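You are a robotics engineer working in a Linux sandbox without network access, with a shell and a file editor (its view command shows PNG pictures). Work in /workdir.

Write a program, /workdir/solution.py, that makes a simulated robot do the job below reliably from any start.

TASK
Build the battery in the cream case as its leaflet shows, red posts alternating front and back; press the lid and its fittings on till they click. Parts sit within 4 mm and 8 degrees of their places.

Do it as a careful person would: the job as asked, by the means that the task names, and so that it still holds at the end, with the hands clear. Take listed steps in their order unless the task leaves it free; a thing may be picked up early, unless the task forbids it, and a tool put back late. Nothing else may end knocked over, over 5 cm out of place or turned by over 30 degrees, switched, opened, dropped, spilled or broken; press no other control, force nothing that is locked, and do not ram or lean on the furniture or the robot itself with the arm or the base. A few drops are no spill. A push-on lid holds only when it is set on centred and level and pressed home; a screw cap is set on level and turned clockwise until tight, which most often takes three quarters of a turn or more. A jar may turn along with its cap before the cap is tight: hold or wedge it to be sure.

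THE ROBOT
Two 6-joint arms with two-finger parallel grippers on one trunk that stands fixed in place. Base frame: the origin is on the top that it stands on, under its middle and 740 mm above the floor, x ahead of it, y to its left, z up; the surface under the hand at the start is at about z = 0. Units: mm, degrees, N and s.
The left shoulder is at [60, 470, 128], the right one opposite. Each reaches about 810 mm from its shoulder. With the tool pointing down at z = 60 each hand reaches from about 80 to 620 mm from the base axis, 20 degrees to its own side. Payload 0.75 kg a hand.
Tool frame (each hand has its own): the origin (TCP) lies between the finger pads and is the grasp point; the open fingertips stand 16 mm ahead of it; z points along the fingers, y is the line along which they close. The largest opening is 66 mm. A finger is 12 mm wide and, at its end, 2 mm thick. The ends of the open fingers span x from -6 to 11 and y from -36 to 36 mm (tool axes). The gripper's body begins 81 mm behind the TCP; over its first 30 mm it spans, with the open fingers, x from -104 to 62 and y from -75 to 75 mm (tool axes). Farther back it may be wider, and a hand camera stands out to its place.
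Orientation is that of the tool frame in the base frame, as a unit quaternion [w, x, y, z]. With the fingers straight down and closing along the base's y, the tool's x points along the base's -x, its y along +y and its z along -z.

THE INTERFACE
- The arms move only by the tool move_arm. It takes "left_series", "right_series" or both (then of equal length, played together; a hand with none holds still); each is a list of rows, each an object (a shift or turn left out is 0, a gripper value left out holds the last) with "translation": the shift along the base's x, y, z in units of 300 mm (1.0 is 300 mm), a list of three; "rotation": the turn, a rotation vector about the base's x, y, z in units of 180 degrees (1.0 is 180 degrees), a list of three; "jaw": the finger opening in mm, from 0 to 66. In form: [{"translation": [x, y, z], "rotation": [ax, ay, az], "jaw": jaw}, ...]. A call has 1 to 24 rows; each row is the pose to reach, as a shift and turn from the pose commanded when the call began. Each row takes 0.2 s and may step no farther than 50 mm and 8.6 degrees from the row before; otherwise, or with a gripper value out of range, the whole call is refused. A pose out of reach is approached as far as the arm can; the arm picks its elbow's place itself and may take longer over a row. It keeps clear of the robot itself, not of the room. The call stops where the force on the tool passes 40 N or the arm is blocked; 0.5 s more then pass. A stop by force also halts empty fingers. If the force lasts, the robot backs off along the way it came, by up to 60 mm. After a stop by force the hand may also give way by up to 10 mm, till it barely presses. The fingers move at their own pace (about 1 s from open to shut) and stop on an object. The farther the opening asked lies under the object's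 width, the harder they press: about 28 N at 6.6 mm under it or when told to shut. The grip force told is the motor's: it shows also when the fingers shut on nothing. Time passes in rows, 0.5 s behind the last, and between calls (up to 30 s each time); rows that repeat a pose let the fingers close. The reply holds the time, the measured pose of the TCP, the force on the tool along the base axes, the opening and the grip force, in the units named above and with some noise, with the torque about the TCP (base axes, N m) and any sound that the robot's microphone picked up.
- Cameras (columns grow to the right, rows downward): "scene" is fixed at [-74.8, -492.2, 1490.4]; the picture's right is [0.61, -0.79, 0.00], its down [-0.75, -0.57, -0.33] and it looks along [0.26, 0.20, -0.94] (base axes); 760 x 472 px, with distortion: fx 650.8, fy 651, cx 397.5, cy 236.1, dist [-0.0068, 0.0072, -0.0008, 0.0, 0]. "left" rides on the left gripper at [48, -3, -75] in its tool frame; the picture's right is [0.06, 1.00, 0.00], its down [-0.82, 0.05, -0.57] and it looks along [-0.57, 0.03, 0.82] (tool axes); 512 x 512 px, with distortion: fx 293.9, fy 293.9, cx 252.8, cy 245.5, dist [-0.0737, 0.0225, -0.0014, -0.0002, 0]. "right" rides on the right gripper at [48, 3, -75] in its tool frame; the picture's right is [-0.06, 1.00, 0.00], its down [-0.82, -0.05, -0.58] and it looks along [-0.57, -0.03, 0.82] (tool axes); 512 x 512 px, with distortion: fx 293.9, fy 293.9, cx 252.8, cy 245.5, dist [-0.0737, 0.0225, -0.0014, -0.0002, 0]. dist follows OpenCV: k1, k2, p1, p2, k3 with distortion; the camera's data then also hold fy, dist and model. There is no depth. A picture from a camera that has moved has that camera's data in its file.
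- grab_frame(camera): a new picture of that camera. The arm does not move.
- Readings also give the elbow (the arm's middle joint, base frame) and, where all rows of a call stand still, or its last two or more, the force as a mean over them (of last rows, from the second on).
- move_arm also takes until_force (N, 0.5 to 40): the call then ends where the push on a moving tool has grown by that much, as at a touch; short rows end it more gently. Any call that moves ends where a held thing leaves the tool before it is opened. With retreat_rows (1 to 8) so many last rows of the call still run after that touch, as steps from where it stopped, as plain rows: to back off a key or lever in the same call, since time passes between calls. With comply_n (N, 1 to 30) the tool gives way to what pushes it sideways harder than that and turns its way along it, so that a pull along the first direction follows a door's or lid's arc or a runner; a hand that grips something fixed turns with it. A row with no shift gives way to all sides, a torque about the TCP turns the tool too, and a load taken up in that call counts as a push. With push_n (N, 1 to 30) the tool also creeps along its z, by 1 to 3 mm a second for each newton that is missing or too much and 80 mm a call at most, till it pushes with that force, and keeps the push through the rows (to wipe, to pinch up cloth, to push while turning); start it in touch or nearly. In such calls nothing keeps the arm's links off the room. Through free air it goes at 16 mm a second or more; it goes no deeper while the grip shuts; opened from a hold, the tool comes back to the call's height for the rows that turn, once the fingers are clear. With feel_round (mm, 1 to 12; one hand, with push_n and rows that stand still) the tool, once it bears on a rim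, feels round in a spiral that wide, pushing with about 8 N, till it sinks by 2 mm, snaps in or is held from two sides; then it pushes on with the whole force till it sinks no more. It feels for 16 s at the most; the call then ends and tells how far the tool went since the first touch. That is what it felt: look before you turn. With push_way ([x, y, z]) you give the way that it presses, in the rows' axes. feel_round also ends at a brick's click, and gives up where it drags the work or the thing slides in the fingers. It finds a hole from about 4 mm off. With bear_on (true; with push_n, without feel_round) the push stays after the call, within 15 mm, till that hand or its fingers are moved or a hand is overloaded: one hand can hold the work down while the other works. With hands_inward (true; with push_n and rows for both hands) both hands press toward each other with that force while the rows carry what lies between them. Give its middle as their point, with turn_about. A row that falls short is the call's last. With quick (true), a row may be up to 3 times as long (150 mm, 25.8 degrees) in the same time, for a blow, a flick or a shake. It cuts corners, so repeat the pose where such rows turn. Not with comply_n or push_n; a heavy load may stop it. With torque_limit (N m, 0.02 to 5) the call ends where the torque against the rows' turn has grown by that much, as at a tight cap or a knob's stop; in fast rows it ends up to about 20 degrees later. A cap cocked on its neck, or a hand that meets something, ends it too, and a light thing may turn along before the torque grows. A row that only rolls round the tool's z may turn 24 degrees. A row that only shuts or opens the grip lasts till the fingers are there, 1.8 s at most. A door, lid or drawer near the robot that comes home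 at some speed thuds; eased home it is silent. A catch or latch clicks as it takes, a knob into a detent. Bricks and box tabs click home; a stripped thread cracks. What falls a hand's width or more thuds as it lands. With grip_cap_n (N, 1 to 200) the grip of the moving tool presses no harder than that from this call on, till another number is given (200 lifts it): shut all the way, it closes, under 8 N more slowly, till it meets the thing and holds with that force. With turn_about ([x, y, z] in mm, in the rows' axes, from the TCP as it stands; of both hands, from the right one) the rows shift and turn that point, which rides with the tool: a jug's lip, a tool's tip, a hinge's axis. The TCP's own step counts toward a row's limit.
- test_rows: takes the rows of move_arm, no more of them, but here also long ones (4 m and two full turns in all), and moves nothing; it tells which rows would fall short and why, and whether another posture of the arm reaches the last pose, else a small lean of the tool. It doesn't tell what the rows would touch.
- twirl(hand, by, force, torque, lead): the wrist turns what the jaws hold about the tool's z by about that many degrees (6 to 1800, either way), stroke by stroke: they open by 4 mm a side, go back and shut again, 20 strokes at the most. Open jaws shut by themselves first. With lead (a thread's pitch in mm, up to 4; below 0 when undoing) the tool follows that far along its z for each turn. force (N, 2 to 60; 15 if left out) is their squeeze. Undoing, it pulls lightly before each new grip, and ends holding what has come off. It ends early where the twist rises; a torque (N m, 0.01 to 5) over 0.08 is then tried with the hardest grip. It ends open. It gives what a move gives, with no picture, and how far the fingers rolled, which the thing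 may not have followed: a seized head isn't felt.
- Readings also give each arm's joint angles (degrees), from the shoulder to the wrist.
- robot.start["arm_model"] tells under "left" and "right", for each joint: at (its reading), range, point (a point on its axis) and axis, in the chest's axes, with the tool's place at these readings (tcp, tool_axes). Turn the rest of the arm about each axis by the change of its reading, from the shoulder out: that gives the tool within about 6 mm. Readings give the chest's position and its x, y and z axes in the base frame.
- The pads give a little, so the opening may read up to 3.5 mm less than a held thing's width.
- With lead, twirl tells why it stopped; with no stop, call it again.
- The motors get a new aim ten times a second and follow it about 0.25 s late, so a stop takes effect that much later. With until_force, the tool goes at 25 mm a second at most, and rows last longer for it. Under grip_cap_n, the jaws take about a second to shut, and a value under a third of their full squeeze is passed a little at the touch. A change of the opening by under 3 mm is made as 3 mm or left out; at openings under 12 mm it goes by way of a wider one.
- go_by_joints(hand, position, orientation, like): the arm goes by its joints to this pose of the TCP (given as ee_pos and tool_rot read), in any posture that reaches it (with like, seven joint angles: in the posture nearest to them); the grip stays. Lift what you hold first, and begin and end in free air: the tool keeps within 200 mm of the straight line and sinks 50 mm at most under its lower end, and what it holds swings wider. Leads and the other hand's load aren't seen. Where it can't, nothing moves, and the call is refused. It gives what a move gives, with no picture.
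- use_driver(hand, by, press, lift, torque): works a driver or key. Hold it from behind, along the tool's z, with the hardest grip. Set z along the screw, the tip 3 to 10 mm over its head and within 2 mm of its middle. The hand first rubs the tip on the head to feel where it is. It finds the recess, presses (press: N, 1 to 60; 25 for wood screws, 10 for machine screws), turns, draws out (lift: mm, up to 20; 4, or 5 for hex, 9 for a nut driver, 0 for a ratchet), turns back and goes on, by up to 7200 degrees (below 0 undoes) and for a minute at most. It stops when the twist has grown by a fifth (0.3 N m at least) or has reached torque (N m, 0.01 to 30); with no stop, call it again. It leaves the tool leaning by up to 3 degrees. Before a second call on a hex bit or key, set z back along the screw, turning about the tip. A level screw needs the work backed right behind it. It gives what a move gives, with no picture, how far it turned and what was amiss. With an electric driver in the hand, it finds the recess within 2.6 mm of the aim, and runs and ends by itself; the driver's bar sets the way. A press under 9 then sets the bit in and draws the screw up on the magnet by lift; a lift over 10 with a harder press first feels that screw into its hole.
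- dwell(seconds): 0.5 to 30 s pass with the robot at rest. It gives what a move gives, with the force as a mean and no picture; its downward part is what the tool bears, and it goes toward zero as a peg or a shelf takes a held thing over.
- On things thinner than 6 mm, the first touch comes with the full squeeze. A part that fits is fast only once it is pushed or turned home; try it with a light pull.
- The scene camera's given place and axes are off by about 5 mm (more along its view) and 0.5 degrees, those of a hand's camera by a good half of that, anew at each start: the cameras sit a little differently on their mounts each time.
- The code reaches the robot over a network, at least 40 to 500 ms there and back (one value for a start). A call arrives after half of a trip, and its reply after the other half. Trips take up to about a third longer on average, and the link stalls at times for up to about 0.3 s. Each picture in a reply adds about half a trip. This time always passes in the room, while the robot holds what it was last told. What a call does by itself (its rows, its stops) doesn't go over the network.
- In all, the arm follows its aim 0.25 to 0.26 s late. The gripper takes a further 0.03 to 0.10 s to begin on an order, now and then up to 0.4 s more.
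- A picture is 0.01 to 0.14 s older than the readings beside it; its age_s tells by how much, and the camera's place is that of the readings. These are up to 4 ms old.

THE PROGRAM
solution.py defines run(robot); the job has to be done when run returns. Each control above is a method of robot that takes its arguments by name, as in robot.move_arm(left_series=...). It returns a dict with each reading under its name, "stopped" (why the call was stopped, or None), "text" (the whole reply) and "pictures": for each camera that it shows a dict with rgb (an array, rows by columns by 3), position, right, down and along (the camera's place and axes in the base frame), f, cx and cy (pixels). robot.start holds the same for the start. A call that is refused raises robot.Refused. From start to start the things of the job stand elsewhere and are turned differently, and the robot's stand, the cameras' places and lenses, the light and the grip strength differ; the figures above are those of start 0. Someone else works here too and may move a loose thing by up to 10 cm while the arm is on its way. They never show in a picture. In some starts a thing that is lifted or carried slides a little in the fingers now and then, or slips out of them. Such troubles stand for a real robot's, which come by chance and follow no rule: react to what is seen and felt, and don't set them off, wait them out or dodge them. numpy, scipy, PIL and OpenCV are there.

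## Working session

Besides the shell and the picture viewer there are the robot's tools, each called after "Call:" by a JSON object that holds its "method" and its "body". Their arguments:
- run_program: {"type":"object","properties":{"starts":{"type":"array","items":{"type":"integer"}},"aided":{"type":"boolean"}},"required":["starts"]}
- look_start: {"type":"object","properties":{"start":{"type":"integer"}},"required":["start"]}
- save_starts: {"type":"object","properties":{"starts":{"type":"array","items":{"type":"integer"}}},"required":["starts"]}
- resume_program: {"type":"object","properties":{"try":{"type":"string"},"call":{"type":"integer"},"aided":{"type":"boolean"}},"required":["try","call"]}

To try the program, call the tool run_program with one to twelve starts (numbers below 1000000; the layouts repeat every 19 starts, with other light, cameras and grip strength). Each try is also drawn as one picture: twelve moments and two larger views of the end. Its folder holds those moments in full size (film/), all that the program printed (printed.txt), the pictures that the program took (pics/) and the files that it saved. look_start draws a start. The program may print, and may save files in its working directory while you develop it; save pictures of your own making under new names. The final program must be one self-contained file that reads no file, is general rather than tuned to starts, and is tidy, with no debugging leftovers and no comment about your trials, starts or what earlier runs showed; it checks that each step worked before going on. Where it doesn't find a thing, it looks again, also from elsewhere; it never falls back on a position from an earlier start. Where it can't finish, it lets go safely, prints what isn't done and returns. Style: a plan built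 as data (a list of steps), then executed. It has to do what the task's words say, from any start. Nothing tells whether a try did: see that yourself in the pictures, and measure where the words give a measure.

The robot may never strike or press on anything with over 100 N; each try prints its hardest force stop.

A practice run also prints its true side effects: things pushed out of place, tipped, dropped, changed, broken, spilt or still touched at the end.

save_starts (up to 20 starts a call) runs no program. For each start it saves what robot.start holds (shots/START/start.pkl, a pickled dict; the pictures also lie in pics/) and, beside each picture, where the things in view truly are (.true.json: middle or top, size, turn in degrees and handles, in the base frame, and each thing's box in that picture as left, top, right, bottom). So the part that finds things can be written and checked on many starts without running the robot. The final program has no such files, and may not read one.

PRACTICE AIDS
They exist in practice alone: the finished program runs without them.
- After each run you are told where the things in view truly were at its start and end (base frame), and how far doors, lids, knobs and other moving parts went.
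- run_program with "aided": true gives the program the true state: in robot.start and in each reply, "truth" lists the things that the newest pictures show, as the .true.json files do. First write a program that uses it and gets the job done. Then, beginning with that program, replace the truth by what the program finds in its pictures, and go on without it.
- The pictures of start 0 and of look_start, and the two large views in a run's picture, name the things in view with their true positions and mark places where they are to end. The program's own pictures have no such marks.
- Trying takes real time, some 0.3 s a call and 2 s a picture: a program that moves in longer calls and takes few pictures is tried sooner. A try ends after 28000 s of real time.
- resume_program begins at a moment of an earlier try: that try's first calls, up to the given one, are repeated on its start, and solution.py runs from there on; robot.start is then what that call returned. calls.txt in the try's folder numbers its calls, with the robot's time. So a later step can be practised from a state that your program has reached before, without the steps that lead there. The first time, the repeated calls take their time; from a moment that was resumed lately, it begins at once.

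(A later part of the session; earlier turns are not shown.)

```bash
cd /workdir/dev; cat parts/p1*; cat wrap.py rec.py build.py ed.py
```

```text
import heapq
import itertools

import cv2
import numpy as np
from scipy.spatial.transform import Rotation


# ---------------------------------------------------------------- rigid motions

def rx(a):
    c, s = np.cos(a), np.sin(a)
    return np.array([[1, 0, 0], [0, c, -s], [0, s, c]])


def ry(a):
    c, s = np.cos(a), np.sin(a)
    return np.array([[c, 0, s], [0, 1, 0], [-s, 0, c]])


def rz(a):
    c, s = np.cos(a), np.sin(a)
    return np.array([[c, -s, 0], [s, c, 0], [0, 0, 1]])


def pose(R=None, p=(0, 0, 0)):
    T = np.eye(4)
    T[:3, 3] = p
    if R is not None:
        T[:3, :3] = R
    return T


def place(x=0, y=0, z=0, yaw=0):
    return pose(rz(np.radians(yaw)), (x, y, z))


def inv(T):
    return pose(T[:3, :3].T, -T[:3, :3].T @ T[:3, 3])


def apply(T, points):
    return np.asarray(points) @ T[:3, :3].T + T[:3, 3]


def twist(v):
    return pose(Rotation.from_rotvec(v[3:]).as_matrix(), v[:3])


def untwist(T):
    return np.r_[T[:3, 3], Rotation.from_matrix(T[:3, :3]).as_rotvec()]


def adjoint(T):
    R, (x, y, z) = T[:3, :3], T[:3, 3]
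    return np.block([[R, np.array([[0, -z, y], [z, 0, -x], [-y, x, 0]]) @ R], [np.zeros((3, 3)), R]])


def shifted(T, x=0, y=0, z=0):
    return pose(T[:3, :3], T[:3, 3] + (x, y, z))


def between(A, B, share):
    turn = Rotation.from_matrix(B[:3, :3] @ A[:3, :3].T).as_rotvec()
    return pose(Rotation.from_rotvec(turn * share).as_matrix() @ A[:3, :3],
                A[:3, 3] + share * (B[:3, 3] - A[:3, 3]))


def apart(A, B):
    """Distance (mm) and angle (degrees) between two poses."""
    v = untwist(inv(A) @ B)
    return np.linalg.norm(v[:3]), np.degrees(np.linalg.norm(v[3:]))


def yaw_of(T):
    return np.degrees(np.arctan2(T[1, 0], T[0, 0]))


def tilt_of(T):
    return np.degrees(np.arccos(np.clip(T[2, 2], -1, 1)))


def spread(mm, degrees):
    """Covariance of a pose from its deviations along and about its own axes."""
    return np.diag(np.r_[np.broadcast_to(mm, 3), np.radians(np.broadcast_to(degrees, 3))] ** 2)


def carried(covariance, T):
    """A covariance given in the frame T, as seen from outside that frame."""
    return adjoint(T) @ covariance @ adjoint(T).T


def pointing(yaw=0, lean=0):
    """Tool axes: fingers down, turned by yaw, then leaning about the line along which they close."""
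    return rz(np.radians(yaw)) @ ry(-np.radians(lean)) @ np.diag([-1., 1, -1])


# ---------------------------------------------------------------- the arms' kinematics

SHOULDER = {'left': np.array([60, 470, 128.]), 'right': np.array([60, -470, 128.])}
BONES = [(0, 0, 0), (0, 0, 0), (59.55, 0, 300), (0, 0, 300), (0, 0, 0), (0, 0, 0)]
HINGES = [rz, ry, ry, rz, ry, rz]
AXES = (2, 1, 1, 2, 1, 2)
SOFTNESS = np.radians([.25, .28, .28, .6, .6, 0])  # turn of each joint under 1 N m
HAND_LENGTH = 199.75
LOWEST = np.radians([-170, -100, 48, -100, 15, -171])
HIGHEST = np.radians([170, 67, 170, 100, 123, 171])


def forward(hand, q):
    upper = rz(q[0]) @ ry(q[1])
    fore = upper @ ry(q[2])
    R = fore @ rz(q[3]) @ ry(q[4]) @ rz(q[5])
    return pose(R, SHOULDER[hand] + upper @ BONES[2] + fore @ BONES[3] + R[:, 2] * HAND_LENGTH)


def backward(hand, T):
    """Joint angles, elbow up, for a tool pose; beyond reach, those of the stretched arm."""
    wrist = T[:3, 3] - HAND_LENGTH * T[:3, 2] - SHOULDER[hand]
    a, b, crank = np.hypot(BONES[2][0], BONES[2][2]), BONES[3][2], np.arctan2(BONES[2][0], BONES[2][2])
    bend = np.arccos(np.clip((wrist @ wrist - a * a - b * b) / (2 * a * b), -1, 1))
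    q0 = np.arctan2(wrist[1], wrist[0])
    q1 = np.arctan2(np.hypot(*wrist[:2]), wrist[2]) - np.arctan2(b * np.sin(bend), a + b * np.cos(bend)) - crank
    M = (rz(q0) @ ry(q1 + bend + crank)).T @ T[:3, :3]
    return np.array([q0, q1, bend + crank, np.arctan2(M[1, 2], M[0, 2]),
                     np.arccos(np.clip(M[2, 2], -1, 1)), np.arctan2(M[2, 1], -M[2, 0])])


def read_pose(reply, hand):
    w, x, y, z = reply[hand + '_tool_rot']
    return pose(Rotation.from_quat([x, y, z, w]).as_matrix(), reply[hand + '_ee_pos'])


def camera_pose(picture):
    u, _, vt = np.linalg.svd(np.array([picture['right'], picture['down'], picture['along']], float).T)
    return pose(u @ vt, picture['position'])


class Calibration:
    """Where tool and camera truly are: a small rigid error before each joint and in the camera's mount."""

    def __init__(self, hand, start):
        self.hand = hand
        self.mount = inv(read_pose(start, hand)) @ camera_pose(start['pictures'][hand])
        self.forget()

    def forget(self):
        prior = np.tile([.3, .3, .3, .1, .1, .1], (7, 1))
        prior[0, :5] = 3, 3, 1.5, .3, .3
        prior[1, 3] = .3
        prior[range(6), (5, 4, 4, 5, 4, 5)] = 1.2, .7, .7, 3, 2, 3
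        prior[6] = 3, 3, 4, .3, .3, .3
        prior[:, 3:] = np.radians(prior[:, 3:])
        self.covariance = np.diag(prior.ravel() ** 2)
        self.adopt(np.zeros(42))

    def adopt(self, errors):
        self.errors = errors
        self.steps = [pose(p=BONES[j]) @ twist(errors[6 * j:6 * j + 6]) for j in range(6)]
        self.eye = self.mount @ twist(errors[36:])

    def chain(self, q):
        T, frames = pose(p=SHOULDER[self.hand]), []
        for step, hinge, angle in zip(self.steps, HINGES, q):
            frames.append(T @ step)
            T = frames[-1] @ pose(hinge(angle))
        tool = T @ pose(p=(0, 0, HAND_LENGTH))
        return tool, frames + [tool @ self.eye]

    def tool(self, q):
        return self.chain(q)[0]

    def joints(self, T):
        """The joint readings at which the tool truly is at T."""
        q = backward(self.hand, T)
        for _ in range(4):
            q = backward(self.hand, T @ inv(self.tool(q)) @ forward(self.hand, q))
        return q

    def sensitivity(self, q, T):
        """How the seen pose of a thing at T changes with the errors."""
        return np.hstack([adjoint(inv(T) @ frame) for frame in self.chain(q)[1]])

    def solve(self, prior, sightings, guess, doubt):
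        """Fits the errors and one thing's pose to its sightings: joints, pose in the camera, covariance."""
        errors, covariance = prior
        firm = np.linalg.inv(np.block([[covariance, np.zeros((42, 6))], [np.zeros((6, 42)), doubt]]))
        T = guess
        for round_ in range(8):
            H, b = firm.copy(), -firm @ np.r_[self.errors - errors, untwist(inv(guess) @ T)]
            misfits = []
            for q, seen, covariance in sightings:
                e = untwist(inv(T) @ self.tool(q) @ self.eye @ seen)
                J = np.c_[self.sensitivity(q, T), -np.eye(6)]
                weight = np.linalg.inv(covariance)
                misfits.append(e @ weight @ e)
                weight = weight / (1 + misfits[-1] / (12 * 8 ** max(0, 4 - round_)))
                H += J.T @ weight @ J
                b -= J.T @ weight @ e
            step = np.linalg.solve(H, b)
            self.adopt(self.errors + step[:42])
            T = T @ twist(step[42:])
        self.covariance = np.linalg.inv(H)[:42, :42]
        return T, np.array(misfits)
"""dev wrapper: records, checkpoints"""
import lab,pickle,time,traceback,os,numpy as np
from lab import Rec,note,tw
def instrument():
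    S={}
    import signal
    def boom(*a): raise Exception('cpu guard')
    try: signal.signal(signal.SIGPROF,boom); signal.setitimer(signal.ITIMER_PROF,500)
    except Exception as e: note('no timer',e)
    look=lab.Arm.look; vf=open('views.pkl','wb')
    def look2(self,margin=4):
        v=look(self,margin); F=S.get('F')
        parts=[(p.kind,p.T,p.lost,p.on is not None,p is F.held) for p in F.bench.parts] if F else []
        if F and F.held: parts=[(k,F.plan.arm.tool@F.in_hand if h else T,l,o,h) for k,T,l,o,h in parts]
        pickle.dump((Rec.now.n,self.hand,v.T,self.model.eye,self.width,margin,parts),vf); vf.flush(); return v
    lab.Arm.look=look2
    init=lab.Fitter.__init__
    def init2(self,b): init(self,b); S['F']=self
    lab.Fitter.__init__=init2
    co=lab.Fitter.carry_out
    def co2(self,step,*a,**k):
        i=lab.PLAN.index(step); S['F']=self
        pickle.dump((Rec.now.n,self),open('ck%02d.pkl'%i,'wb'))
        note('STEP',i,step.name,'cpu %.0f'%time.process_time()); return co(self,step,*a,**k)
    lab.Fitter.carry_out=co2
    return S
def run(robot):
    rb=Rec(robot); S=instrument()
    try: lab.run(rb)
    except Exception: note(traceback.format_exc()); print(traceback.format_exc()[-600:])
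    note('END cpu %.0f'%time.process_time())
    if 'F' in S: pickle.dump((rb.n,S['F']),open('ckend.pkl','wb'))
    robot.grab_frame(camera='scene')
def resume(robot,run,i,last=99):
    rb=Rec(robot); S=instrument(); n,F=pickle.load(open('/workdir/runs/%s/ck%02d.pkl'%(run,i),'rb')); rb.n=n; S['F']=F
    F.bench.left.robot=F.bench.right.robot=rb
    try:
        for step in lab.PLAN[i:last+1]: F.carry_out(step)
    except Exception: note(traceback.format_exc()); print(traceback.format_exc()[-600:])
    note('END'); robot.grab_frame(camera='scene')
import pickle,time,numpy as np
from kin import *
class Abort(Exception): pass
class Rec:
    now=None; calls=2200; wall=3300
    def __init__(s,robot,verbose=True):
        s.r=robot; s.start=robot.start; s.Refused=robot.Refused; s.f=open('log.pkl','wb'); s.n=0; s.last=robot.start; s.v=verbose
        s.k=0; s.t0=time.time(); s.b=open('rgb.bin','wb'); s.dump('start',{},robot.start); Rec.now=s
    def dump(s,name,kw,r):
        r=dict(r); P={}
        for c,p in r.get('pictures',{}).items():
            P[c]=dict(p,rgb=(s.b.tell(),p['rgb'].shape)); s.b.write(np.ascontiguousarray(p['rgb'],np.uint8).tobytes()); s.b.flush()
        r['pictures']=P; pickle.dump((name,kw,r),s.f); s.f.flush()
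    def __getstate__(s): return {}
    def __setstate__(s,d): pass
    def __getattr__(s,name):
        if name.startswith('__'): raise AttributeError(name)
        def f(**kw):
            s.k+=1
            if s.k>Rec.calls or time.time()-s.t0>Rec.wall: raise Abort('guard')
            r=getattr(s.r,name)(**kw); s.n+=1
            if 'time' in r: s.last=r
            s.dump(name,kw,r)
            return r
        return f
def load(path):
    out=[]
    with open(path,'rb') as f:
        while True:
            try: out.append(pickle.load(f))
            except (EOFError,pickle.UnpicklingError): break
    import os
    b=os.path.dirname(path)+'/rgb.bin'
    if os.path.exists(b):
        M=np.memmap(b,np.uint8,'r')
        for n,k,r in out:
            for p in r.get('pictures',{}).values():
                o,sh=p['rgb']; p['rgb']=np.asarray(M[o:o+int(np.prod(sh))]).reshape(sh)
    return out
class Mover:
    def __init__(s,rb,h): s.rb=rb; s.h=h; s.cmd=Tof(rb.start,h)
    def joints(s,T):
        r=s.rb.go_by_joints(hand=s.h,position=[float(v) for v in T[:3,3]],orientation=quat(T[:3,:3])); s.cmd=T.copy(); return r
    def path(s,Ts,jaw=None,**kw):
        rows=[]
        for T in Ts:
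            row={'translation':[float(v) for v in (T[:3,3]-s.cmd[:3,3])/300],'rotation':[float(v) for v in Rot.from_matrix(T[:3,:3]@s.cmd[:3,:3].T).as_rotvec()/np.pi]}
            if jaw is not None: row['jaw']=float(jaw)
            rows.append(row)
        r=s.rb.move_arm(**{s.h+'_series':rows},**kw); s.cmd=Ts[-1].copy(); return r
    def line(s,T,step=45,hold=0,**kw):
        A=s.cmd; rv=Rot.from_matrix(T[:3,:3]@A[:3,:3].T).as_rotvec(); d=T[:3,3]-A[:3,3]
        n=max(1,int(np.ceil(max(np.linalg.norm(d)/step,np.degrees(np.linalg.norm(rv))/8.4))))
        Ts=[pose(Rot.from_rotvec(rv*i/n).as_matrix()@A[:3,:3],A[:3,3]+d*i/n) for i in range(1,n+1)]+[T]*hold
        for i in range(0,len(Ts),24):
            r=s.path(Ts[i:i+24],**kw)
            if r['stopped']: break
        return r
"""build.py [dev]: writes /workdir/solution.py (final form), or the dev wrapper"""
import sys,glob,re,ast
if len(sys.argv)>1 and sys.argv[1]=='dev':
    open('/workdir/solution.py','w').write("import sys\nsys.path.insert(0,'/workdir/dev')\nimport wrap\ndef run(robot):\n    "+(sys.argv[2] if len(sys.argv)>2 else 'wrap.run(robot)')+"\n"); sys.exit()
src=''.join(open(f).read() for f in sorted(glob.glob('/workdir/dev/parts/p*.py')))
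out=[l for l in src.split('\n') if not re.match(r'\s*note\(',l) and not l.rstrip().endswith('#dev')]
src='\n'.join(out).replace('f1 = ','')
ast.parse(src); assert not re.search(r'(?<![.\w])note\(',src.replace('def note(','')) and 'tw(' not in src
open('/workdir/final.py','w').write(src)
if len(sys.argv)==1: open('/workdir/solution.py','w').write(src)
print(len(out),'lines')
def sub(f,a,b):
    f='/workdir/dev/parts/'+[x for x in __import__('os').listdir('/workdir/dev/parts') if x.startswith(f)][0]
    s=open(f).read(); assert s.count(a)==1,(f,s.count(a),a); open(f,'w').write(s.replace(a,b))
```

```bash
cd /workdir/dev; cat parts/p4* parts/p5* parts/p6_*
```

```text
# ---------------------------------------------------------------- the battery's parts
# Each frame has its origin under the part's middle. The case's x runs from + to -; its label faces -y.

CELL_X = (np.arange(6) - 2.5) * 28
POST_Y = 22


def case_shape():
    shape = Shape()
    shape.box(-85.3, 85.3, -40.8, 40.8, 0, 92)
    shape.frame(-85.3, 85.3, -40.8, 40.8, 92, 4, BRIGHT)
    shape.frame(-85.3, 85.3, -40.8, 40.8, 0, 8)
    for x in (-85.3, 85.3):
        for y in (-40.8, 40.8):
            shape.line((x, y, 0), (x, y, 92), (x, y, 0), 8)
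    for x in CELL_X:
        shape.frame(x - 12.55, x + 12.55, -38.1, 38.1, 92, 4.5, -BRIGHT)
    return shape


def pack_shape():
    """The red post is at -y."""
    shape = Shape()
    shape.box(-11.5, 11.5, -36, 36, 0, 70)
    shape.box(-10.1, 10.1, -37, 37, 0, 73)
    shape.frame(-11.5, 11.5, -36, 36, 0, 3.5)
    for side in (-1, 1):
        for x in (-11.5, 11.5):
            shape.line((x, 36 * side, 0), (x, 36 * side, 70), (x, 36 * side, 0), 6)
        y = side * POST_Y
        shape.box(-11, 11, y - 6, y + 6, 70, 78)
        shape.box(-11.5, 11.5, y - 7, y + 7, 77.8, 82.8)
        shape.frame(-11.5, 11.5, y - 7, y + 7, 82.8, 2.7)
        if side < 0:
            shape.frame(-11.5, 11.5, y - 7, y + 7, 77.8, 2.7, RED)
        shape.cylinder(0, y, 6.8, 82.8, 87.8)
        shape.ring(0, y, 87.8, 6.8, 14)
        shape.cylinder(0, y, 4, 87.8, 102.5, 14)
    return shape


def link_shape():
    shape = Shape()
    shape.box(-23, 23, -8.5, 8.5, 0, 10, 2.5)
    for x in (-14, 14):
        shape.ring(x, 0, 10, 5, 22, -BRIGHT)
    return shape


def pillar_shape():
    shape = Shape()
    shape.cylinder(0, 0, 7.7, 0, 19, 24, top=False, foot=True)
    shape.cylinder(0, 0, 7.4, 19, 38, 24)
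    shape.cylinder(0, 0, 5.7, 38, 40)
    shape.ring(0, 0, 40, 5.7, 14)
    return shape


def lid_shape():
    """The red ring is at -x; both rings are at -y."""
    shape = Shape(BLUE)
    shape.box(-89, 89, -44.5, 44.5, 0, 26.9, 5)
    shape.box(-84, 84, -4, 22, 26.9, 39, 5, foot=False)
    shape.cylinder(14, -26, 9, 26.9, 37, 18)
    shape.ring(14, -26, 37, 5.5, 16, -BRIGHT)
    for x in CELL_X:
        shape.ring(x, 9, 39, 5.8, 16, -BRIGHT)
    shape.ring(-70, -POST_Y, 27.2, 13.4, 24, RED)
    shape.ring(-70, -POST_Y, 27.2, 9.6, 20, -RED)
    shape.ring(70, -POST_Y, 27.2, 13.4, 24, -BLUE)
    return shape


def eye_shape():
    shape = Shape(GREEN)
    shape.cylinder(0, 0, 4.7, 0, 8, 14, top=False, foot=True)
    shape.cylinder(0, 0, 8.3, 8, 17, 30, foot=True)
    return shape


def strip_shape():
    shape = Shape(YELLOW)
    shape.box(-39, 39, -9, 9, 8, 20, 2.5)
    for x in (-28, 0, 28):
        shape.cylinder(x, 0, 5, 0, 8)
    return shape


def cap_shape(tint):
    shape = Shape(tint)
    shape.cylinder(0, 0, 12, 0, 23, 36, foot=True)
    return shape


# ---------------------------------------------------------------- grips and the room they need

class Grip:
    """A way to hold a part: the turns of the hand, the place of the pads' middle, the fingertips' lowest height,
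    the width held and how much wider the fingers open for it. The hand may lean along the part, roll across
    it and slide along it."""

    def __init__(self, yaws, pads, tips, width, extra, lean=40, rolls=(0,), slides=(0,)):
        self.width, self.opening, self.holds = width, min(width + extra, 66), []
        for lean, roll, slide, yaw in itertools.product(range(-lean, lean + 1, 10), rolls, slides, yaws):
            R = pointing(yaw, lean) @ rx(np.radians(roll))
            reach = (pads[2] - tips - abs(R[2, :2]) @ (5.75, self.opening / 2 + 2)) / -R[2, 2]
            if reach > 2:
                cost = (lean / 20) ** 2 + abs(roll) / 7 + abs(slide) / 15
                self.holds.append((pose(R, np.add(pads, (slide, 0, 0)) - R @ (2.7, 0, 16 - reach)), cost))


class Kind:
    """A sort of part: its shape and colours, the turns that leave it alike, how it is held, a red mark that
    tells its ends apart, and the poses other than standing in which it may come to rest."""

    def __init__(self, shape, colours, turns, grips, spare_grips=(), load=0., mark=None, falls=()):
        self.shape, self.colours, self.turns, self.mark, self.load = shape, colours, turns, mark, load
        self.grips, self.spare_grips, self.falls = list(grips), list(spare_grips), list(falls)
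        self.points = shape.edge_points(np.array([0, 0, 1e3]))[::4, :3]
        self.middle = np.array([0, 0, self.points[:, 2].max() / 2])
        self.span = np.linalg.norm(self.points, axis=1).max()
        self.round = len(turns) > 2


def lying(axis, degrees, height, middle):
    """A part turned over, with a point of its upright axis at a height above the table."""
    R = axis(np.radians(degrees))
    return pose(R, (0, 0, height) - R @ (0, 0, middle))


ALL_ROUND = range(0, 360, 30)
METAL = ('lead', 'dark')
KINDS = {
    'case': Kind(case_shape(), METAL + ('cream', 'blue', 'red'), (0,), []),
    'lid': Kind(lid_shape(), ('blue', 'dark', 'red'), (0,), [Grip((0, 180), (-4, 9, 34.5), 29.5, 26, 12, 20)],
                load=.4, mark=(-70, -POST_Y - 11.5, 27)),
    'pack': Kind(pack_shape(), METAL + ('red', 'cream'), (0,), [Grip((0, 180), (0, 0, 97.5), 91.5, 52, 14, 20)],
                 [Grip((90, 270), (0, 0, 61), 50, 23, 22)], load=1., mark=(0, -POST_Y, 81),
                 falls=[lying(ry, tilt, height, 52) for tilt, height in ((90, 13), (-90, 13), (79, 25), (-79, 25))]),
    'strip': Kind(strip_shape(), ('yellow',), (0, 180), [Grip((0, 180), (0, 0, 15.5), 10.5, 18, 13)],
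                  [Grip((0, 180), (0, 0, 15), 9, 18, 9, slides=(-25, 0, 25)),
                   Grip((0, 180), (0, 0, 14), 2.5, 21, 9, 20, (-28, 28), (-25, 0, 25))]),
    'eye': Kind(eye_shape(), ('green',), ALL_ROUND, [Grip(ALL_ROUND, (0, 0, 13), 9, 16.6, 13, 30)],
                [Grip(ALL_ROUND, (0, 0, 12), 5, 16.6, 9, 50)]),
    'red cap': Kind(cap_shape(RED), ('red',), ALL_ROUND, [Grip(ALL_ROUND, (0, 0, 16), 9, 24, 13)],
                    [Grip(ALL_ROUND, (0, 0, 17), 10, 24, 9, 50)]),
    'black cap': Kind(cap_shape(-BRIGHT), METAL, ALL_ROUND, [Grip(ALL_ROUND, (0, 0, 16), 9, 24, 13)],
                      [Grip(ALL_ROUND, (0, 0, 17), 10, 24, 9, 50)]),
    'link': Kind(link_shape(), METAL, (0, 180), [Grip((0, 180), (0, 0, 7), 2.5, 17, 13)],
                 [Grip((90, 270), (0, 0, 7), 2.5, 46, 11), Grip((0, 180), (0, 0, 7.5), 2.5, 17, 8, slides=(-14, 0, 14)),
                  Grip((0, 180), (0, 0, 9), 2, 18, 8, 20, (-14, 14), (-14, 0, 14))]),
    'pillar': Kind(pillar_shape(), METAL, ALL_ROUND, [Grip(ALL_ROUND, (0, 0, 29), 21, 15, 14)],
                   [Grip(ALL_ROUND, (0, 0, 31), 24, 15, 9, 50)]),
}

# The gripper's rail, motor, cameras and wrist as boxes in the tool's frame.
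HAND_BODY = [((-18, -75, -100), (20, 75, -70)), ((-35, -40, -105), (35, 40, -90)), ((42, -9, -95), (62, 9, -73)),
             ((-112, -25, -140), (-60, 25, -93)), ((-40, -30, -215), (25, 30, -105))]


def hand_points(width):
    """Points on the gripper, each with the room it is to keep."""
    points = []
    for z in (16, 11, 6, 0, -8, -17, -27, -38, -50, -62):
        x0, x1, y0, y1 = (np.interp(-z, -np.array(FINGER)[:, 0], column) for column in np.array(FINGER)[:, 1:].T)
        points += [(x, side * (width / 2 + y), z, np.interp(-z, (-16, 20), (1, 3)))
                   for side in (-1, 1) for x in np.linspace(x0, x1, 3 if z > -20 else 4) for y in (y0, y1)]
    for low, high in HAND_BODY:
        axes = [np.linspace(a, b, int((b - a) / 22) + 2) for a, b in zip(low, high)]
        grid = np.stack(np.meshgrid(*axes), -1).reshape(-1, 3)
        points += [(*p, 7) for p in grid[((grid == low) | (grid == high)).any(1)]]
    return np.array(points)


OPEN_HAND = hand_points(66)


def room(points, T, obstacles):
    """What is left at each point, moved by T, of the room it is to keep; 20 mm count as plenty."""
    world = apply(T, points[:, :3])
    low, high = world.min(0) - 30, world.max(0) + 30
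    left = np.full(len(points), 20.)
    for shape, where, span in obstacles:
        if (where[:3, 3] > low - span).all() and (where[:3, 3] < high + span).all():
            near = np.linalg.norm(world - where[:3, 3], axis=1) < span + 30
            if near.any():
                left[near] = np.minimum(left[near], shape.distance(apply(inv(where), world[near])) - points[near, 3])
    return left


def strain(arm, T):
    """0 for an easy posture, growing toward the ends of the joints' ranges, and infinite beyond them."""
    q = arm.model.joints(T)
    spare = np.degrees(np.minimum(q - LOWEST, HIGHEST - q))
    if spare.min() < 0 or arm.elbow_room(q) < 5 or apart(arm.model.tool(q), T)[0] > 1:
        return np.inf
    return ((1 - spare / (10, 10, 25, 10, 15, 12)).clip(0) ** 2).sum() * 3


def backed(T, gap):
    """The pose drawn back from what it grips, as nearly straight up as the fingers' faces allow."""
    way = (0, 0, 1) - T[2, 1] * T[:3, 1]
    return shifted(T, *way * gap / way[2])


# ---------------------------------------------------------------- what lies on the bench

class Part:
    """A thing of the job: its pose, unless it is lost, and what it is fitted to."""

    def __init__(self, kind):
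        self.kind, self.T, self.lost = kind, None, True
        self.on, self.seat = None, None
        self.tried = []

    @property
    def shape(self):
        return KINDS[self.kind].shape

    @property
    def solid(self):
        return self.shape, self.T, KINDS[self.kind].span

    @property
    def middle(self):
        return apply(self.T, KINDS[self.kind].middle)


class Bench:
    """The two arms and all that is known to stand on the bench."""

    def __init__(self, robot, kinds):
        self.left, self.right = Arm(robot, 'left'), Arm(robot, 'right')
        self.parts = [Part(kind) for kind in ['case'] + kinds]
        self.case, self.lid = self.parts[0], self.parts[1 + kinds.index('lid')]
        self.tape, self.spots = np.inf, np.zeros((0, 3))
        self.enclose(place(y=self.right.wall), [(-900, 900, 520)])

    def other(self, arm):
        return self.left if arm is self.right else self.right

    def loose(self, kind=None):
        return [part for part in self.parts if part.on is None and kind in (None, part.kind)]

    def base(self, step):
        return self.lid if step.on == 'lid' else self.case

    def known(self, but=None):
        return [part for part in self.parts if not part.lost and part is not but]

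    def enclose(self, wall, boards):
        """Notes what is fixed: the table, the robot's mast and feet, the wall, and the leaflets, which lean back."""
        table, side, leaflets, lean = Shape(), Shape(), Shape(), np.radians(24)
        table.box(-900, 900, -900, 900, -100, 0)
        table.cylinder(0, 0, 55, 0, 600)
        for x, y, _ in SHOULDER.values():
            table.cylinder(x, y, 100, 0, 20)
            table.cylinder(x, y, 70, 0, 170)
        side.box(-900, 900, -300, 0, 0, 900)
        for y0, y1, x in boards:
            leaflets.box(x * np.cos(lean), x + 200, y0, y1, 0, x * np.sin(lean) + 330)
        self.fixtures = [(table, np.eye(4), 2e3), (side, wall, 2e3), (leaflets, pose(ry(lean)), 2e3)]
        self.right.wall = apply(wall, [(-100, 0, 0), (60, 0, 0)])[:, 1].max()

    def measure(self, chart):
        """Takes from a chart of the whole bench where the mat ends, the tape that bounds this workplace, and bare spots."""
        seen = chart.count(COLOURS, 0) + .01
        mat = cv2.morphologyEx(np.uint8(chart.count(('mat',), 0) / seen > .2), cv2.MORPH_OPEN, np.ones((4, 4)))
        x, y = chart.floor[0, :, 0], chart.floor[:, 0, 1]
        ends = y[mat.argmax(0)]
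        near, far = (np.median(ends[abs(x - at) < 80]) for at in (260, 440))
        slope = np.clip((far - near) / 180, -.08, .08)
        feet = np.maximum(x[-1 - mat[:, ::-1].argmax(1)], 500)
        feet = cv2.morphologyEx(cv2.medianBlur(np.float32(feet), 5), cv2.MORPH_CLOSE, np.ones((91, 1)))
        feet = feet.ravel()[:len(y) // 10 * 10].reshape(-1, 10).min(1) // 6 * 6
        cuts = np.r_[0, np.nonzero(np.diff(feet))[0] + 1, len(feet)]
        self.enclose(place(260, near, 0, np.degrees(slope)), [(y[10 * i], y[10 * j - 1] + 2, feet[i]) for i, j in zip(cuts, cuts[1:])])
        stripe = (chart.count(('yellow',), 0) / seen > .5).mean(1) * (y > 100)
        self.tape = y[stripe.argmax()] if stripe.max() > .15 else np.inf
        mat |= chart.covered([part.solid for part in self.known() if abs(part.T[2, 3]) < 3], 12)
        clear = cv2.distanceTransform(mat, cv2.DIST_L2, 3) * chart.CELL
        self.spots = np.dstack([chart.floor[..., :2], clear])[::8, ::8].reshape(-1, 3)

    def obstacles(self, but=None):
        return self.fixtures + [part.solid for part in self.known(but)]

    def is_taken(self, kind, T, but=None):
        """Whether a part at T would lie within another."""
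        core = apply(T, KINDS[kind].middle + .6 * (KINDS[kind].points - KINDS[kind].middle))
        return any((other.shape.distance(apply(inv(other.T), core)) < 0).mean() > .15 for other in self.known(but))

    def neighbours(self, T, views, but=None):
        """The parts that may hide a thing at T in these views."""
        eyes = np.array([view.T[:3, 3] for view in views])
        rays = (eyes[:, None] + np.linspace(.4, 1, 8)[:, None] * (T[:3, 3] - eyes)[:, None]).reshape(-1, 3)
        return [(other.shape, other.T) for other in self.known(but) if np.linalg.norm((rays - other.T[:3, 3])[:, :2], axis=1).min() < 110]

    def put(self, part, T):
        """Notes a part's pose, and that of all that is fitted to it."""
        part.T, part.lost = twist(untwist(T)), False
        for other in self.parts:
            if other.on is part:
                self.put(other, part.T @ other.seat)

    def lose(self, part):
        part.lost = True
        for other in self.parts:
            if other.on is part:
                self.lose(other)

    def fit(self, part, T, views, mm, good=.5):
        """The part's best pose within about that many millimetres of T."""
        kind = KINDS[part.kind]
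        height, rock = (mm, .7 * mm) if part.kind == 'pack' or tilt_of(T) > 20 else (.6, .5)
        world = carried(spread((mm, mm, height), (rock, rock, 1.5 * mm)), pose(T[:3, :3].T, kind.middle))
        free = np.diag([1, 1, 1, 1, 1, not kind.round])
        return locate(views, part.shape, T, free @ world @ free + spread(.01, .01), self.neighbours(T, views, part), good,
                      widths=(6, 4, 3, 2, 1.5, 1, 1)[2 * (mm < 4):])

    def confirm(self, part, views, mm):
        fit = self.fit(part, part.T, views, mm)
        note('confirm', part.kind, round(fit.score, 2), fit.count, tw(inv(part.T) @ fit.T))
        if fit.score < .38:
            self.lose(part)
            raise Trouble('the %s is not where it was' % part.kind)
        self.put(part, fit.T)
```

```bash
cd /workdir/dev; cat parts/p7*
```

```text
# ---------------------------------------------------------------- picking and seating

HOME = {'left': pose(pointing(-20), (300, 400, 300)), 'right': pose(pointing(15), (330, -400, 270))}
CLEAR_HEIGHT = 165


class Plan:
    """A grip for a part: by which arm, the tool's pose in the part's frame, and what speaks against it."""

    def __init__(self, arm, grip, hold, cost):
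        self.arm, self.grip, self.hold, self.cost = arm, grip, hold, cost


class Hands:
    """Moves parts about without touching anything else."""

    def __init__(self, bench):
        self.bench = bench
        self.held = self.plan = self.origin = self.in_hand = None

    def load_of(self, arm):
        return (self.held.kind, self.in_hand) if self.held and self.plan.arm is arm else ()

    def moving_points(self, width, kind=None, in_hand=None):
        points = hand_points(width)
        if kind is not None:
            load = apply(in_hand, KINDS[kind].points)
            points = np.vstack([points, np.c_[load, np.full(len(load), 4)]])
        return points

    def least_room(self, arm, path, points, obstacles):
        return min(min(room(points, arm.model.tool(q), obstacles).min(), arm.elbow_room(q)) for q in path)

    def is_free(self, arm, path, points, obstacles):
        return self.least_room(arm, path, points, obstacles) > 0

    def travel_height(self, kind=None, in_hand=None):
        return CLEAR_HEIGHT + (16 if kind is None else max(np.linalg.norm(in_hand[:3, 3]) - 25 * (kind == 'pack'), 16))

    def raised(self, arm, T, height):
        """The pose lifted to a height and, where that is out of reach or near a wall, shifted into the arm's easy range."""
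        up = shifted(T, z=max(height - T[2, 3], 0))
        outward = (up[:3, 3] - SHOULDER[arm.hand]) * (1, 1, 0)
        radius = np.linalg.norm(outward)
        for far in range(0, 210, 15):
            for turn in (180, 0, 50, -50, 130, -130, 90, -90)[:1 + 7 * bool(far)]:
                goal = shifted(up, *rz(np.radians(turn)) @ outward * far / radius)
                if np.hypot(*(goal[:3, 3] - SHOULDER[arm.hand])[:2]) > 205:
                    q = arm.model.joints(goal)
                    if q[2] > np.radians(57) and arm.elbow_room(q) > 8 and room(OPEN_HAND, goal, self.bench.fixtures).min() > 6:
                        return goal
        return up

    def travel(self, arm, T, jaw=None):
        """Goes through free air to T: directly, by a higher way or by way of the arm's home."""
        other = self.bench.other(arm)
        if apart(other.tool, HOME[other.hand])[0] > 40:
            self.park(other)
        load = self.load_of(arm)
        points, obstacles = self.moving_points(max(arm.width, jaw or 0), *load), self.bench.obstacles(self.held)
        goal, home = arm.model.joints(T), arm.model.joints(HOME[arm.hand])
        high = [arm.model.joints(self.raised(arm, A, max(arm.tool[2, 3], T[2, 3]) + 50)) for A in (arm.tool, T)]
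        middle = [np.r_[(arm.q[0] + goal[0]) / 2, home[1:5], q[5]] for q in (arm.q, goal)]
        best = None
        for stops in ([], high, middle, [high[0], *middle, high[1]], [high[0], np.r_[home[:5], arm.q[5]], np.r_[home[:5], goal[5]], high[1]]):
            stops = [arm.q, *stops, goal]
            path = [q for a, b in zip(stops, stops[1:]) for q in arm.split(a, b)]
            least = self.least_room(arm, path, points, obstacles)
            if best is None or least > best[0]:
                best = least, path
            if least > min(5, self.least_room(arm, [arm.q, goal], points, obstacles) - 1):
                break
        arrived = best[0] > -4 and arm.follow(best[1], jaw)
        if load:
            self.check_held()
        if not arrived:
            note('  travel', best[0], arm.reply['text'][-300:])
            raise Trouble('no free way for the %s arm' % arm.hand)

    def rise(self, arm):
        """Lifts the hand, and what it holds, straight up and then out of the way."""
        load = self.load_of(arm)
        height = self.travel_height(*load)
        for _ in range(3):
            if arm.tool[2, 3] < height - 15:
                up = shifted(arm.tool, z=min(35, height - arm.tool[2, 3]))
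                arm.follow(arm.straight(arm.tool, up, 15) + arm.straight(up, self.raised(arm, up, height)))
            if load:
                self.check_held()
        if arm.tool[2, 3] < height - 30:
            raise Trouble('the %s hand is stuck' % arm.hand)
        if arm.adrift:
            before = arm.tool
            arm.anchor(forward(arm.hand, arm.aim))
            note('  anchor jump', tw(inv(before) @ arm.tool), arm.reply['time'])

    def park(self, arm):
        self.rise(arm)
        points = self.moving_points(arm.width)
        goal = arm.model.joints(HOME[arm.hand])
        path = arm.split(arm.q, goal)
        if not self.is_free(arm, path, points, self.bench.obstacles()):
            path = arm.split(arm.q, np.r_[goal[:5], arm.q[5]])
            path += arm.split(path[-1], goal)
        arm.follow(path)

    def stance(self, arm, T, width, obstacles):
        """What speaks against having the tool at T: a strained posture or little room."""
        cost = strain(arm, T)
        if np.isfinite(cost):
            points = hand_points(width)
            left = room(points, T, obstacles)
            cost += np.inf if left.min() < 0 else (1 - left[points[:, 2] < -5].min() / 12).clip(0) ** 2 * 2
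        return cost + strain(arm, shifted(T, z=35)) / 3 if np.isfinite(cost) else cost

    def way_in(self, arm, T, height, gap=35):
        up = backed(T, gap)
        top = self.raised(arm, up, height)
        return top, arm.straight(top, up, 25), arm.straight(up, T, 12)

    def grips(self, arm, part, grips):
        """All grips that this arm could take of a part where it lies, the best first."""
        obstacles, plans = self.bench.obstacles(part), []
        for grip in grips:
            for hold, cost in grip.holds:
                cost += self.stance(arm, part.T @ hold, grip.opening + 2, obstacles)
                cost += sum(np.allclose(hold, tried) for tried in part.tried) / 2
                if np.isfinite(cost):
                    plans.append(Plan(arm, grip, hold, cost + .1 * abs(arm.model.joints(part.T @ hold)[5] - arm.q[5])))
        return sorted(plans, key=lambda plan: plan.cost)

    def can_go(self, arm, T, width, kind, in_hand, obstacles, gap=35):
        """Whether the way down to T and back is free, with and without the part."""
        top, upper, lower = self.way_in(arm, T, self.travel_height(kind, in_hand), gap)
        return (np.isfinite(strain(arm, top))
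                and self.is_free(arm, lower, hand_points(width), obstacles)
                and self.is_free(arm, [arm.model.joints(top)] + upper, self.moving_points(width, kind, in_hand), obstacles))

    def seatings(self, arm, part, in_hand, width, step):
        """The turns in which a held part could go to its seat, the best first."""
        base, obstacles, found = self.bench.base(step), self.bench.obstacles(part), []
        for turn in KINDS[part.kind].turns:
            seat = step.seat @ place(yaw=turn)
            T = base.T @ seat @ inv(in_hand)
            cost = self.stance(arm, T, width + 7, obstacles) + strain(arm, shifted(T, z=step.depth + 10)) / 3
            if np.isfinite(cost):
                under_camera = apply(inv(base.T) @ T, (65, 0, 0))
                found.append((cost + max(abs(under_camera[0]) - 70, 0) / 25 + max(abs(under_camera[1]) - 40, 0) / 50, seat))
        return sorted(found, key=lambda item: item[0])

    def plan_for_seat(self, part, step):
        """The best grip by which the right arm can both lift the part and seat it."""
        arm, options = self.bench.right, []
        for plan in self.grips(arm, part, KINDS[part.kind].grips)[:12]:
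            for cost, seat in self.seatings(arm, part, inv(plan.hold), plan.grip.width, step)[:1]:
                options.append((plan.cost + cost, plan, seat))
        for _, plan, seat in sorted(options, key=lambda item: item[0]):
            if self.can_go(arm, part.T @ plan.hold, plan.grip.opening, part.kind, inv(plan.hold), self.bench.obstacles(part)):
                return plan
        return None

    def see_held(self, arm, view, mm=.7, degrees=1.):
        """Finds the held part between the fingers anew; it may have slid or turned there."""
        self.check_held()
        kind, guess = KINDS[self.held.kind], arm.tool @ self.in_hand
        pads = adjoint(inv(self.in_hand) @ pose(p=(2.7, 0, 9)))
        others = self.bench.neighbours(guess, [view], self.held)
        fit = refine([view], kind.shape, guess, pads @ spread(mm, degrees) @ pads.T, others)
        if fit.score < .5:
            wider = locate([view], kind.shape, guess, pads @ spread((4, 1, 4), (2, 7, 2)) @ pads.T, others, good=.55)
            fit = wider if wider.score > fit.score + .08 else fit
        if fit.score > .3:
            self.in_hand = inv(arm.tool) @ fit.T
        self.held.T = arm.tool @ self.in_hand
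        return fit

    def landings(self, arm, part, in_hand, width, count=24):
        """Poses on bare mat, within the reach of this arm and the right one, in which the part could be set down."""
        kind, obstacles = KINDS[part.kind], self.bench.obstacles(part)
        radius = np.hypot(*kind.points[:, :2].T).max()
        ring = np.array([(r * np.cos(a), r * np.sin(a), 8, 14) for r in (0, radius) for a in np.arange(0, 6.2, .4)])
        spots = self.bench.spots[(self.bench.spots[:, 2] > radius + 5) & (self.bench.spots[:, 1] < self.bench.tape), :2]
        awkward = np.max([abs(np.hypot(*(spots - SHOULDER[hand][:2]).T) - 350) for hand in (arm.hand, 'right')], 0)
        awkward += .15 * np.hypot(*(spots - part.T[:2, 3]).T)
        chosen, found, parts = [], [], [other.solid for other in self.bench.known(part)]
        for spot in spots[np.argsort(awkward)]:
            if len(chosen) < count and all(np.hypot(*(spot - other)) > 30 for other in chosen) and room(ring, place(*spot), parts).min() > 0:
                chosen.append(spot)
                poses = [place(*spot, 0, yaw) for yaw in range(0, 360, 30)]
                found += [(self.stance(arm, T @ inv(in_hand), width, obstacles), T) for T in poses]
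        return sorted((item for item in found if np.isfinite(item[0])), key=lambda item: item[0])

    def plan_relay(self, part, step, away_from=None):
        """A grip by either arm and a landing where the right arm can take the part, and for a step to its seat."""
        kind, origin, obstacles = KINDS[part.kind], part.T, self.bench.obstacles(part)
        plans = [plan for arm in (self.bench.right, self.bench.left) for plan in self.grips(arm, part, kind.grips + kind.spare_grips)]
        for plan in sorted(plans, key=lambda plan: plan.cost)[:30]:
            def free(T):
                return self.can_go(plan.arm, T @ plan.hold, plan.grip.opening, part.kind, inv(plan.hold), obstacles)
            options = []
            for cost, T in self.landings(plan.arm, part, inv(plan.hold), plan.grip.opening + 2)[:60] if free(origin) else ():
                part.T = T
                cost += 0 if away_from is None else 1e3 / np.linalg.norm(part.middle - away_from.middle)
                options += [(cost + after.cost, T) for after in self.grips(self.bench.right, part, kind.grips)[:1]]
            for _, part.T in sorted(options, key=lambda item: item[0])[:8]:
                if free(part.T) and (step is None or self.plan_for_seat(part, step)):
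                    landing, part.T = part.T, origin
                    return part, plan, landing
            part.T = origin
        return None

    def plan_clearing(self, part, step):
        """A relay of the loose neighbour that keeps the fingers from this part."""
        for other in sorted(self.bench.loose(), key=lambda other: np.inf if other.lost else np.linalg.norm(other.middle - part.middle))[1:5]:
            if other is not self.bench.case and not other.lost:
                other.lost = True
                helps = self.plan_for_seat(part, step) or self.plan_relay(part, step)
                other.lost = False
                relay = helps and self.plan_relay(other, None, part)
                if relay:
                    return relay
        return None

    def pick(self, part, plan):
        arm, grip = plan.arm, plan.grip
        part.tried.append(plan.hold)
        top, upper, lower = self.way_in(arm, part.T @ plan.hold, self.travel_height())
        self.travel(arm, top, grip.opening)
        if not arm.allows(upper + lower):
            part.tried += [plan.hold] * 9
            raise Trouble('the %s arm cannot get down to the %s' % (arm.hand, part.kind))
        views = []
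        for gap in (None, 38, 0):
            T = part.T @ plan.hold
            if gap == 0:
                arm.settle(backed(T, 20), (2.7, 0, 12), within=1.2, turned=1.5, rounds=3)
            if gap is not None and not arm.line(backed(T, gap + 1.5), 30 if gap else 12):
                raise Trouble('something is in the way of the fingers')
            if gap != 0:
                views.append(arm.look())
                self.bench.confirm(part, views, 2 if gap else 5)
        arm.settle(T, (2.7, 0, 12))
        self.bench.confirm(part, [arm.look()], 1.5)
        self.in_hand = inv(arm.tool) @ part.T
        width = arm.jaws(0)
        if not -4 < width - grip.width < 2.5:
            arm.jaws(grip.opening)
            raise Trouble('the fingers shut to %.0f mm on the %s' % (width, part.kind))
        self.held, self.plan, self.origin, arm.load = part, plan, part.T, KINDS[part.kind].load
        self.in_hand[1, 3] = inv(plan.hold)[1, 3]
        self.rise(arm)
        self.see_held(arm, arm.look(2), 1.2, 2.)

    def check_held(self):
        part, arm = self.held, self.plan.arm
        if arm.width < self.plan.grip.width - 6 or 'left the tool' in arm.reply['text']:
            part.T, part.lost, self.held, arm.load = arm.tool @ self.in_hand, True, None, 0.
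            raise Trouble('the %s slipped out of the fingers' % part.kind)

    def release(self, arm, width):
        self.held.T = arm.tool @ self.in_hand
        self.held, arm.load = None, 0.
        arm.jaws(width)
        self.rise(arm)

    def set_down(self, landing):
        arm, part = self.plan.arm, self.held
        self.travel(arm, self.way_in(arm, landing @ inv(self.in_hand), self.travel_height(part.kind, self.in_hand))[0])
        for gap in (15, -1.5):
            self.see_held(arm, arm.look(2))
            arm.line(shifted(landing @ inv(self.in_hand), z=gap), 25 if gap > 0 else 6, free=gap > 0)
        self.release(arm, self.plan.grip.opening)
        self.bench.confirm(part, [arm.look()], 3)

    def put_back(self):
        """Sets the held part down where it stood or, if that was no firm stand, on a bare spot."""
        arm, width = self.plan.arm, self.plan.grip.opening + 2
        self.rise(arm)
        if tilt_of(self.origin) < 3 and np.isfinite(self.stance(arm, self.origin @ inv(self.in_hand), width, self.bench.obstacles(self.held))):
            return self.set_down(self.origin)
        self.set_down((self.landings(arm, self.held, self.in_hand, width, 8) + [(0, self.origin)])[0][1])
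```

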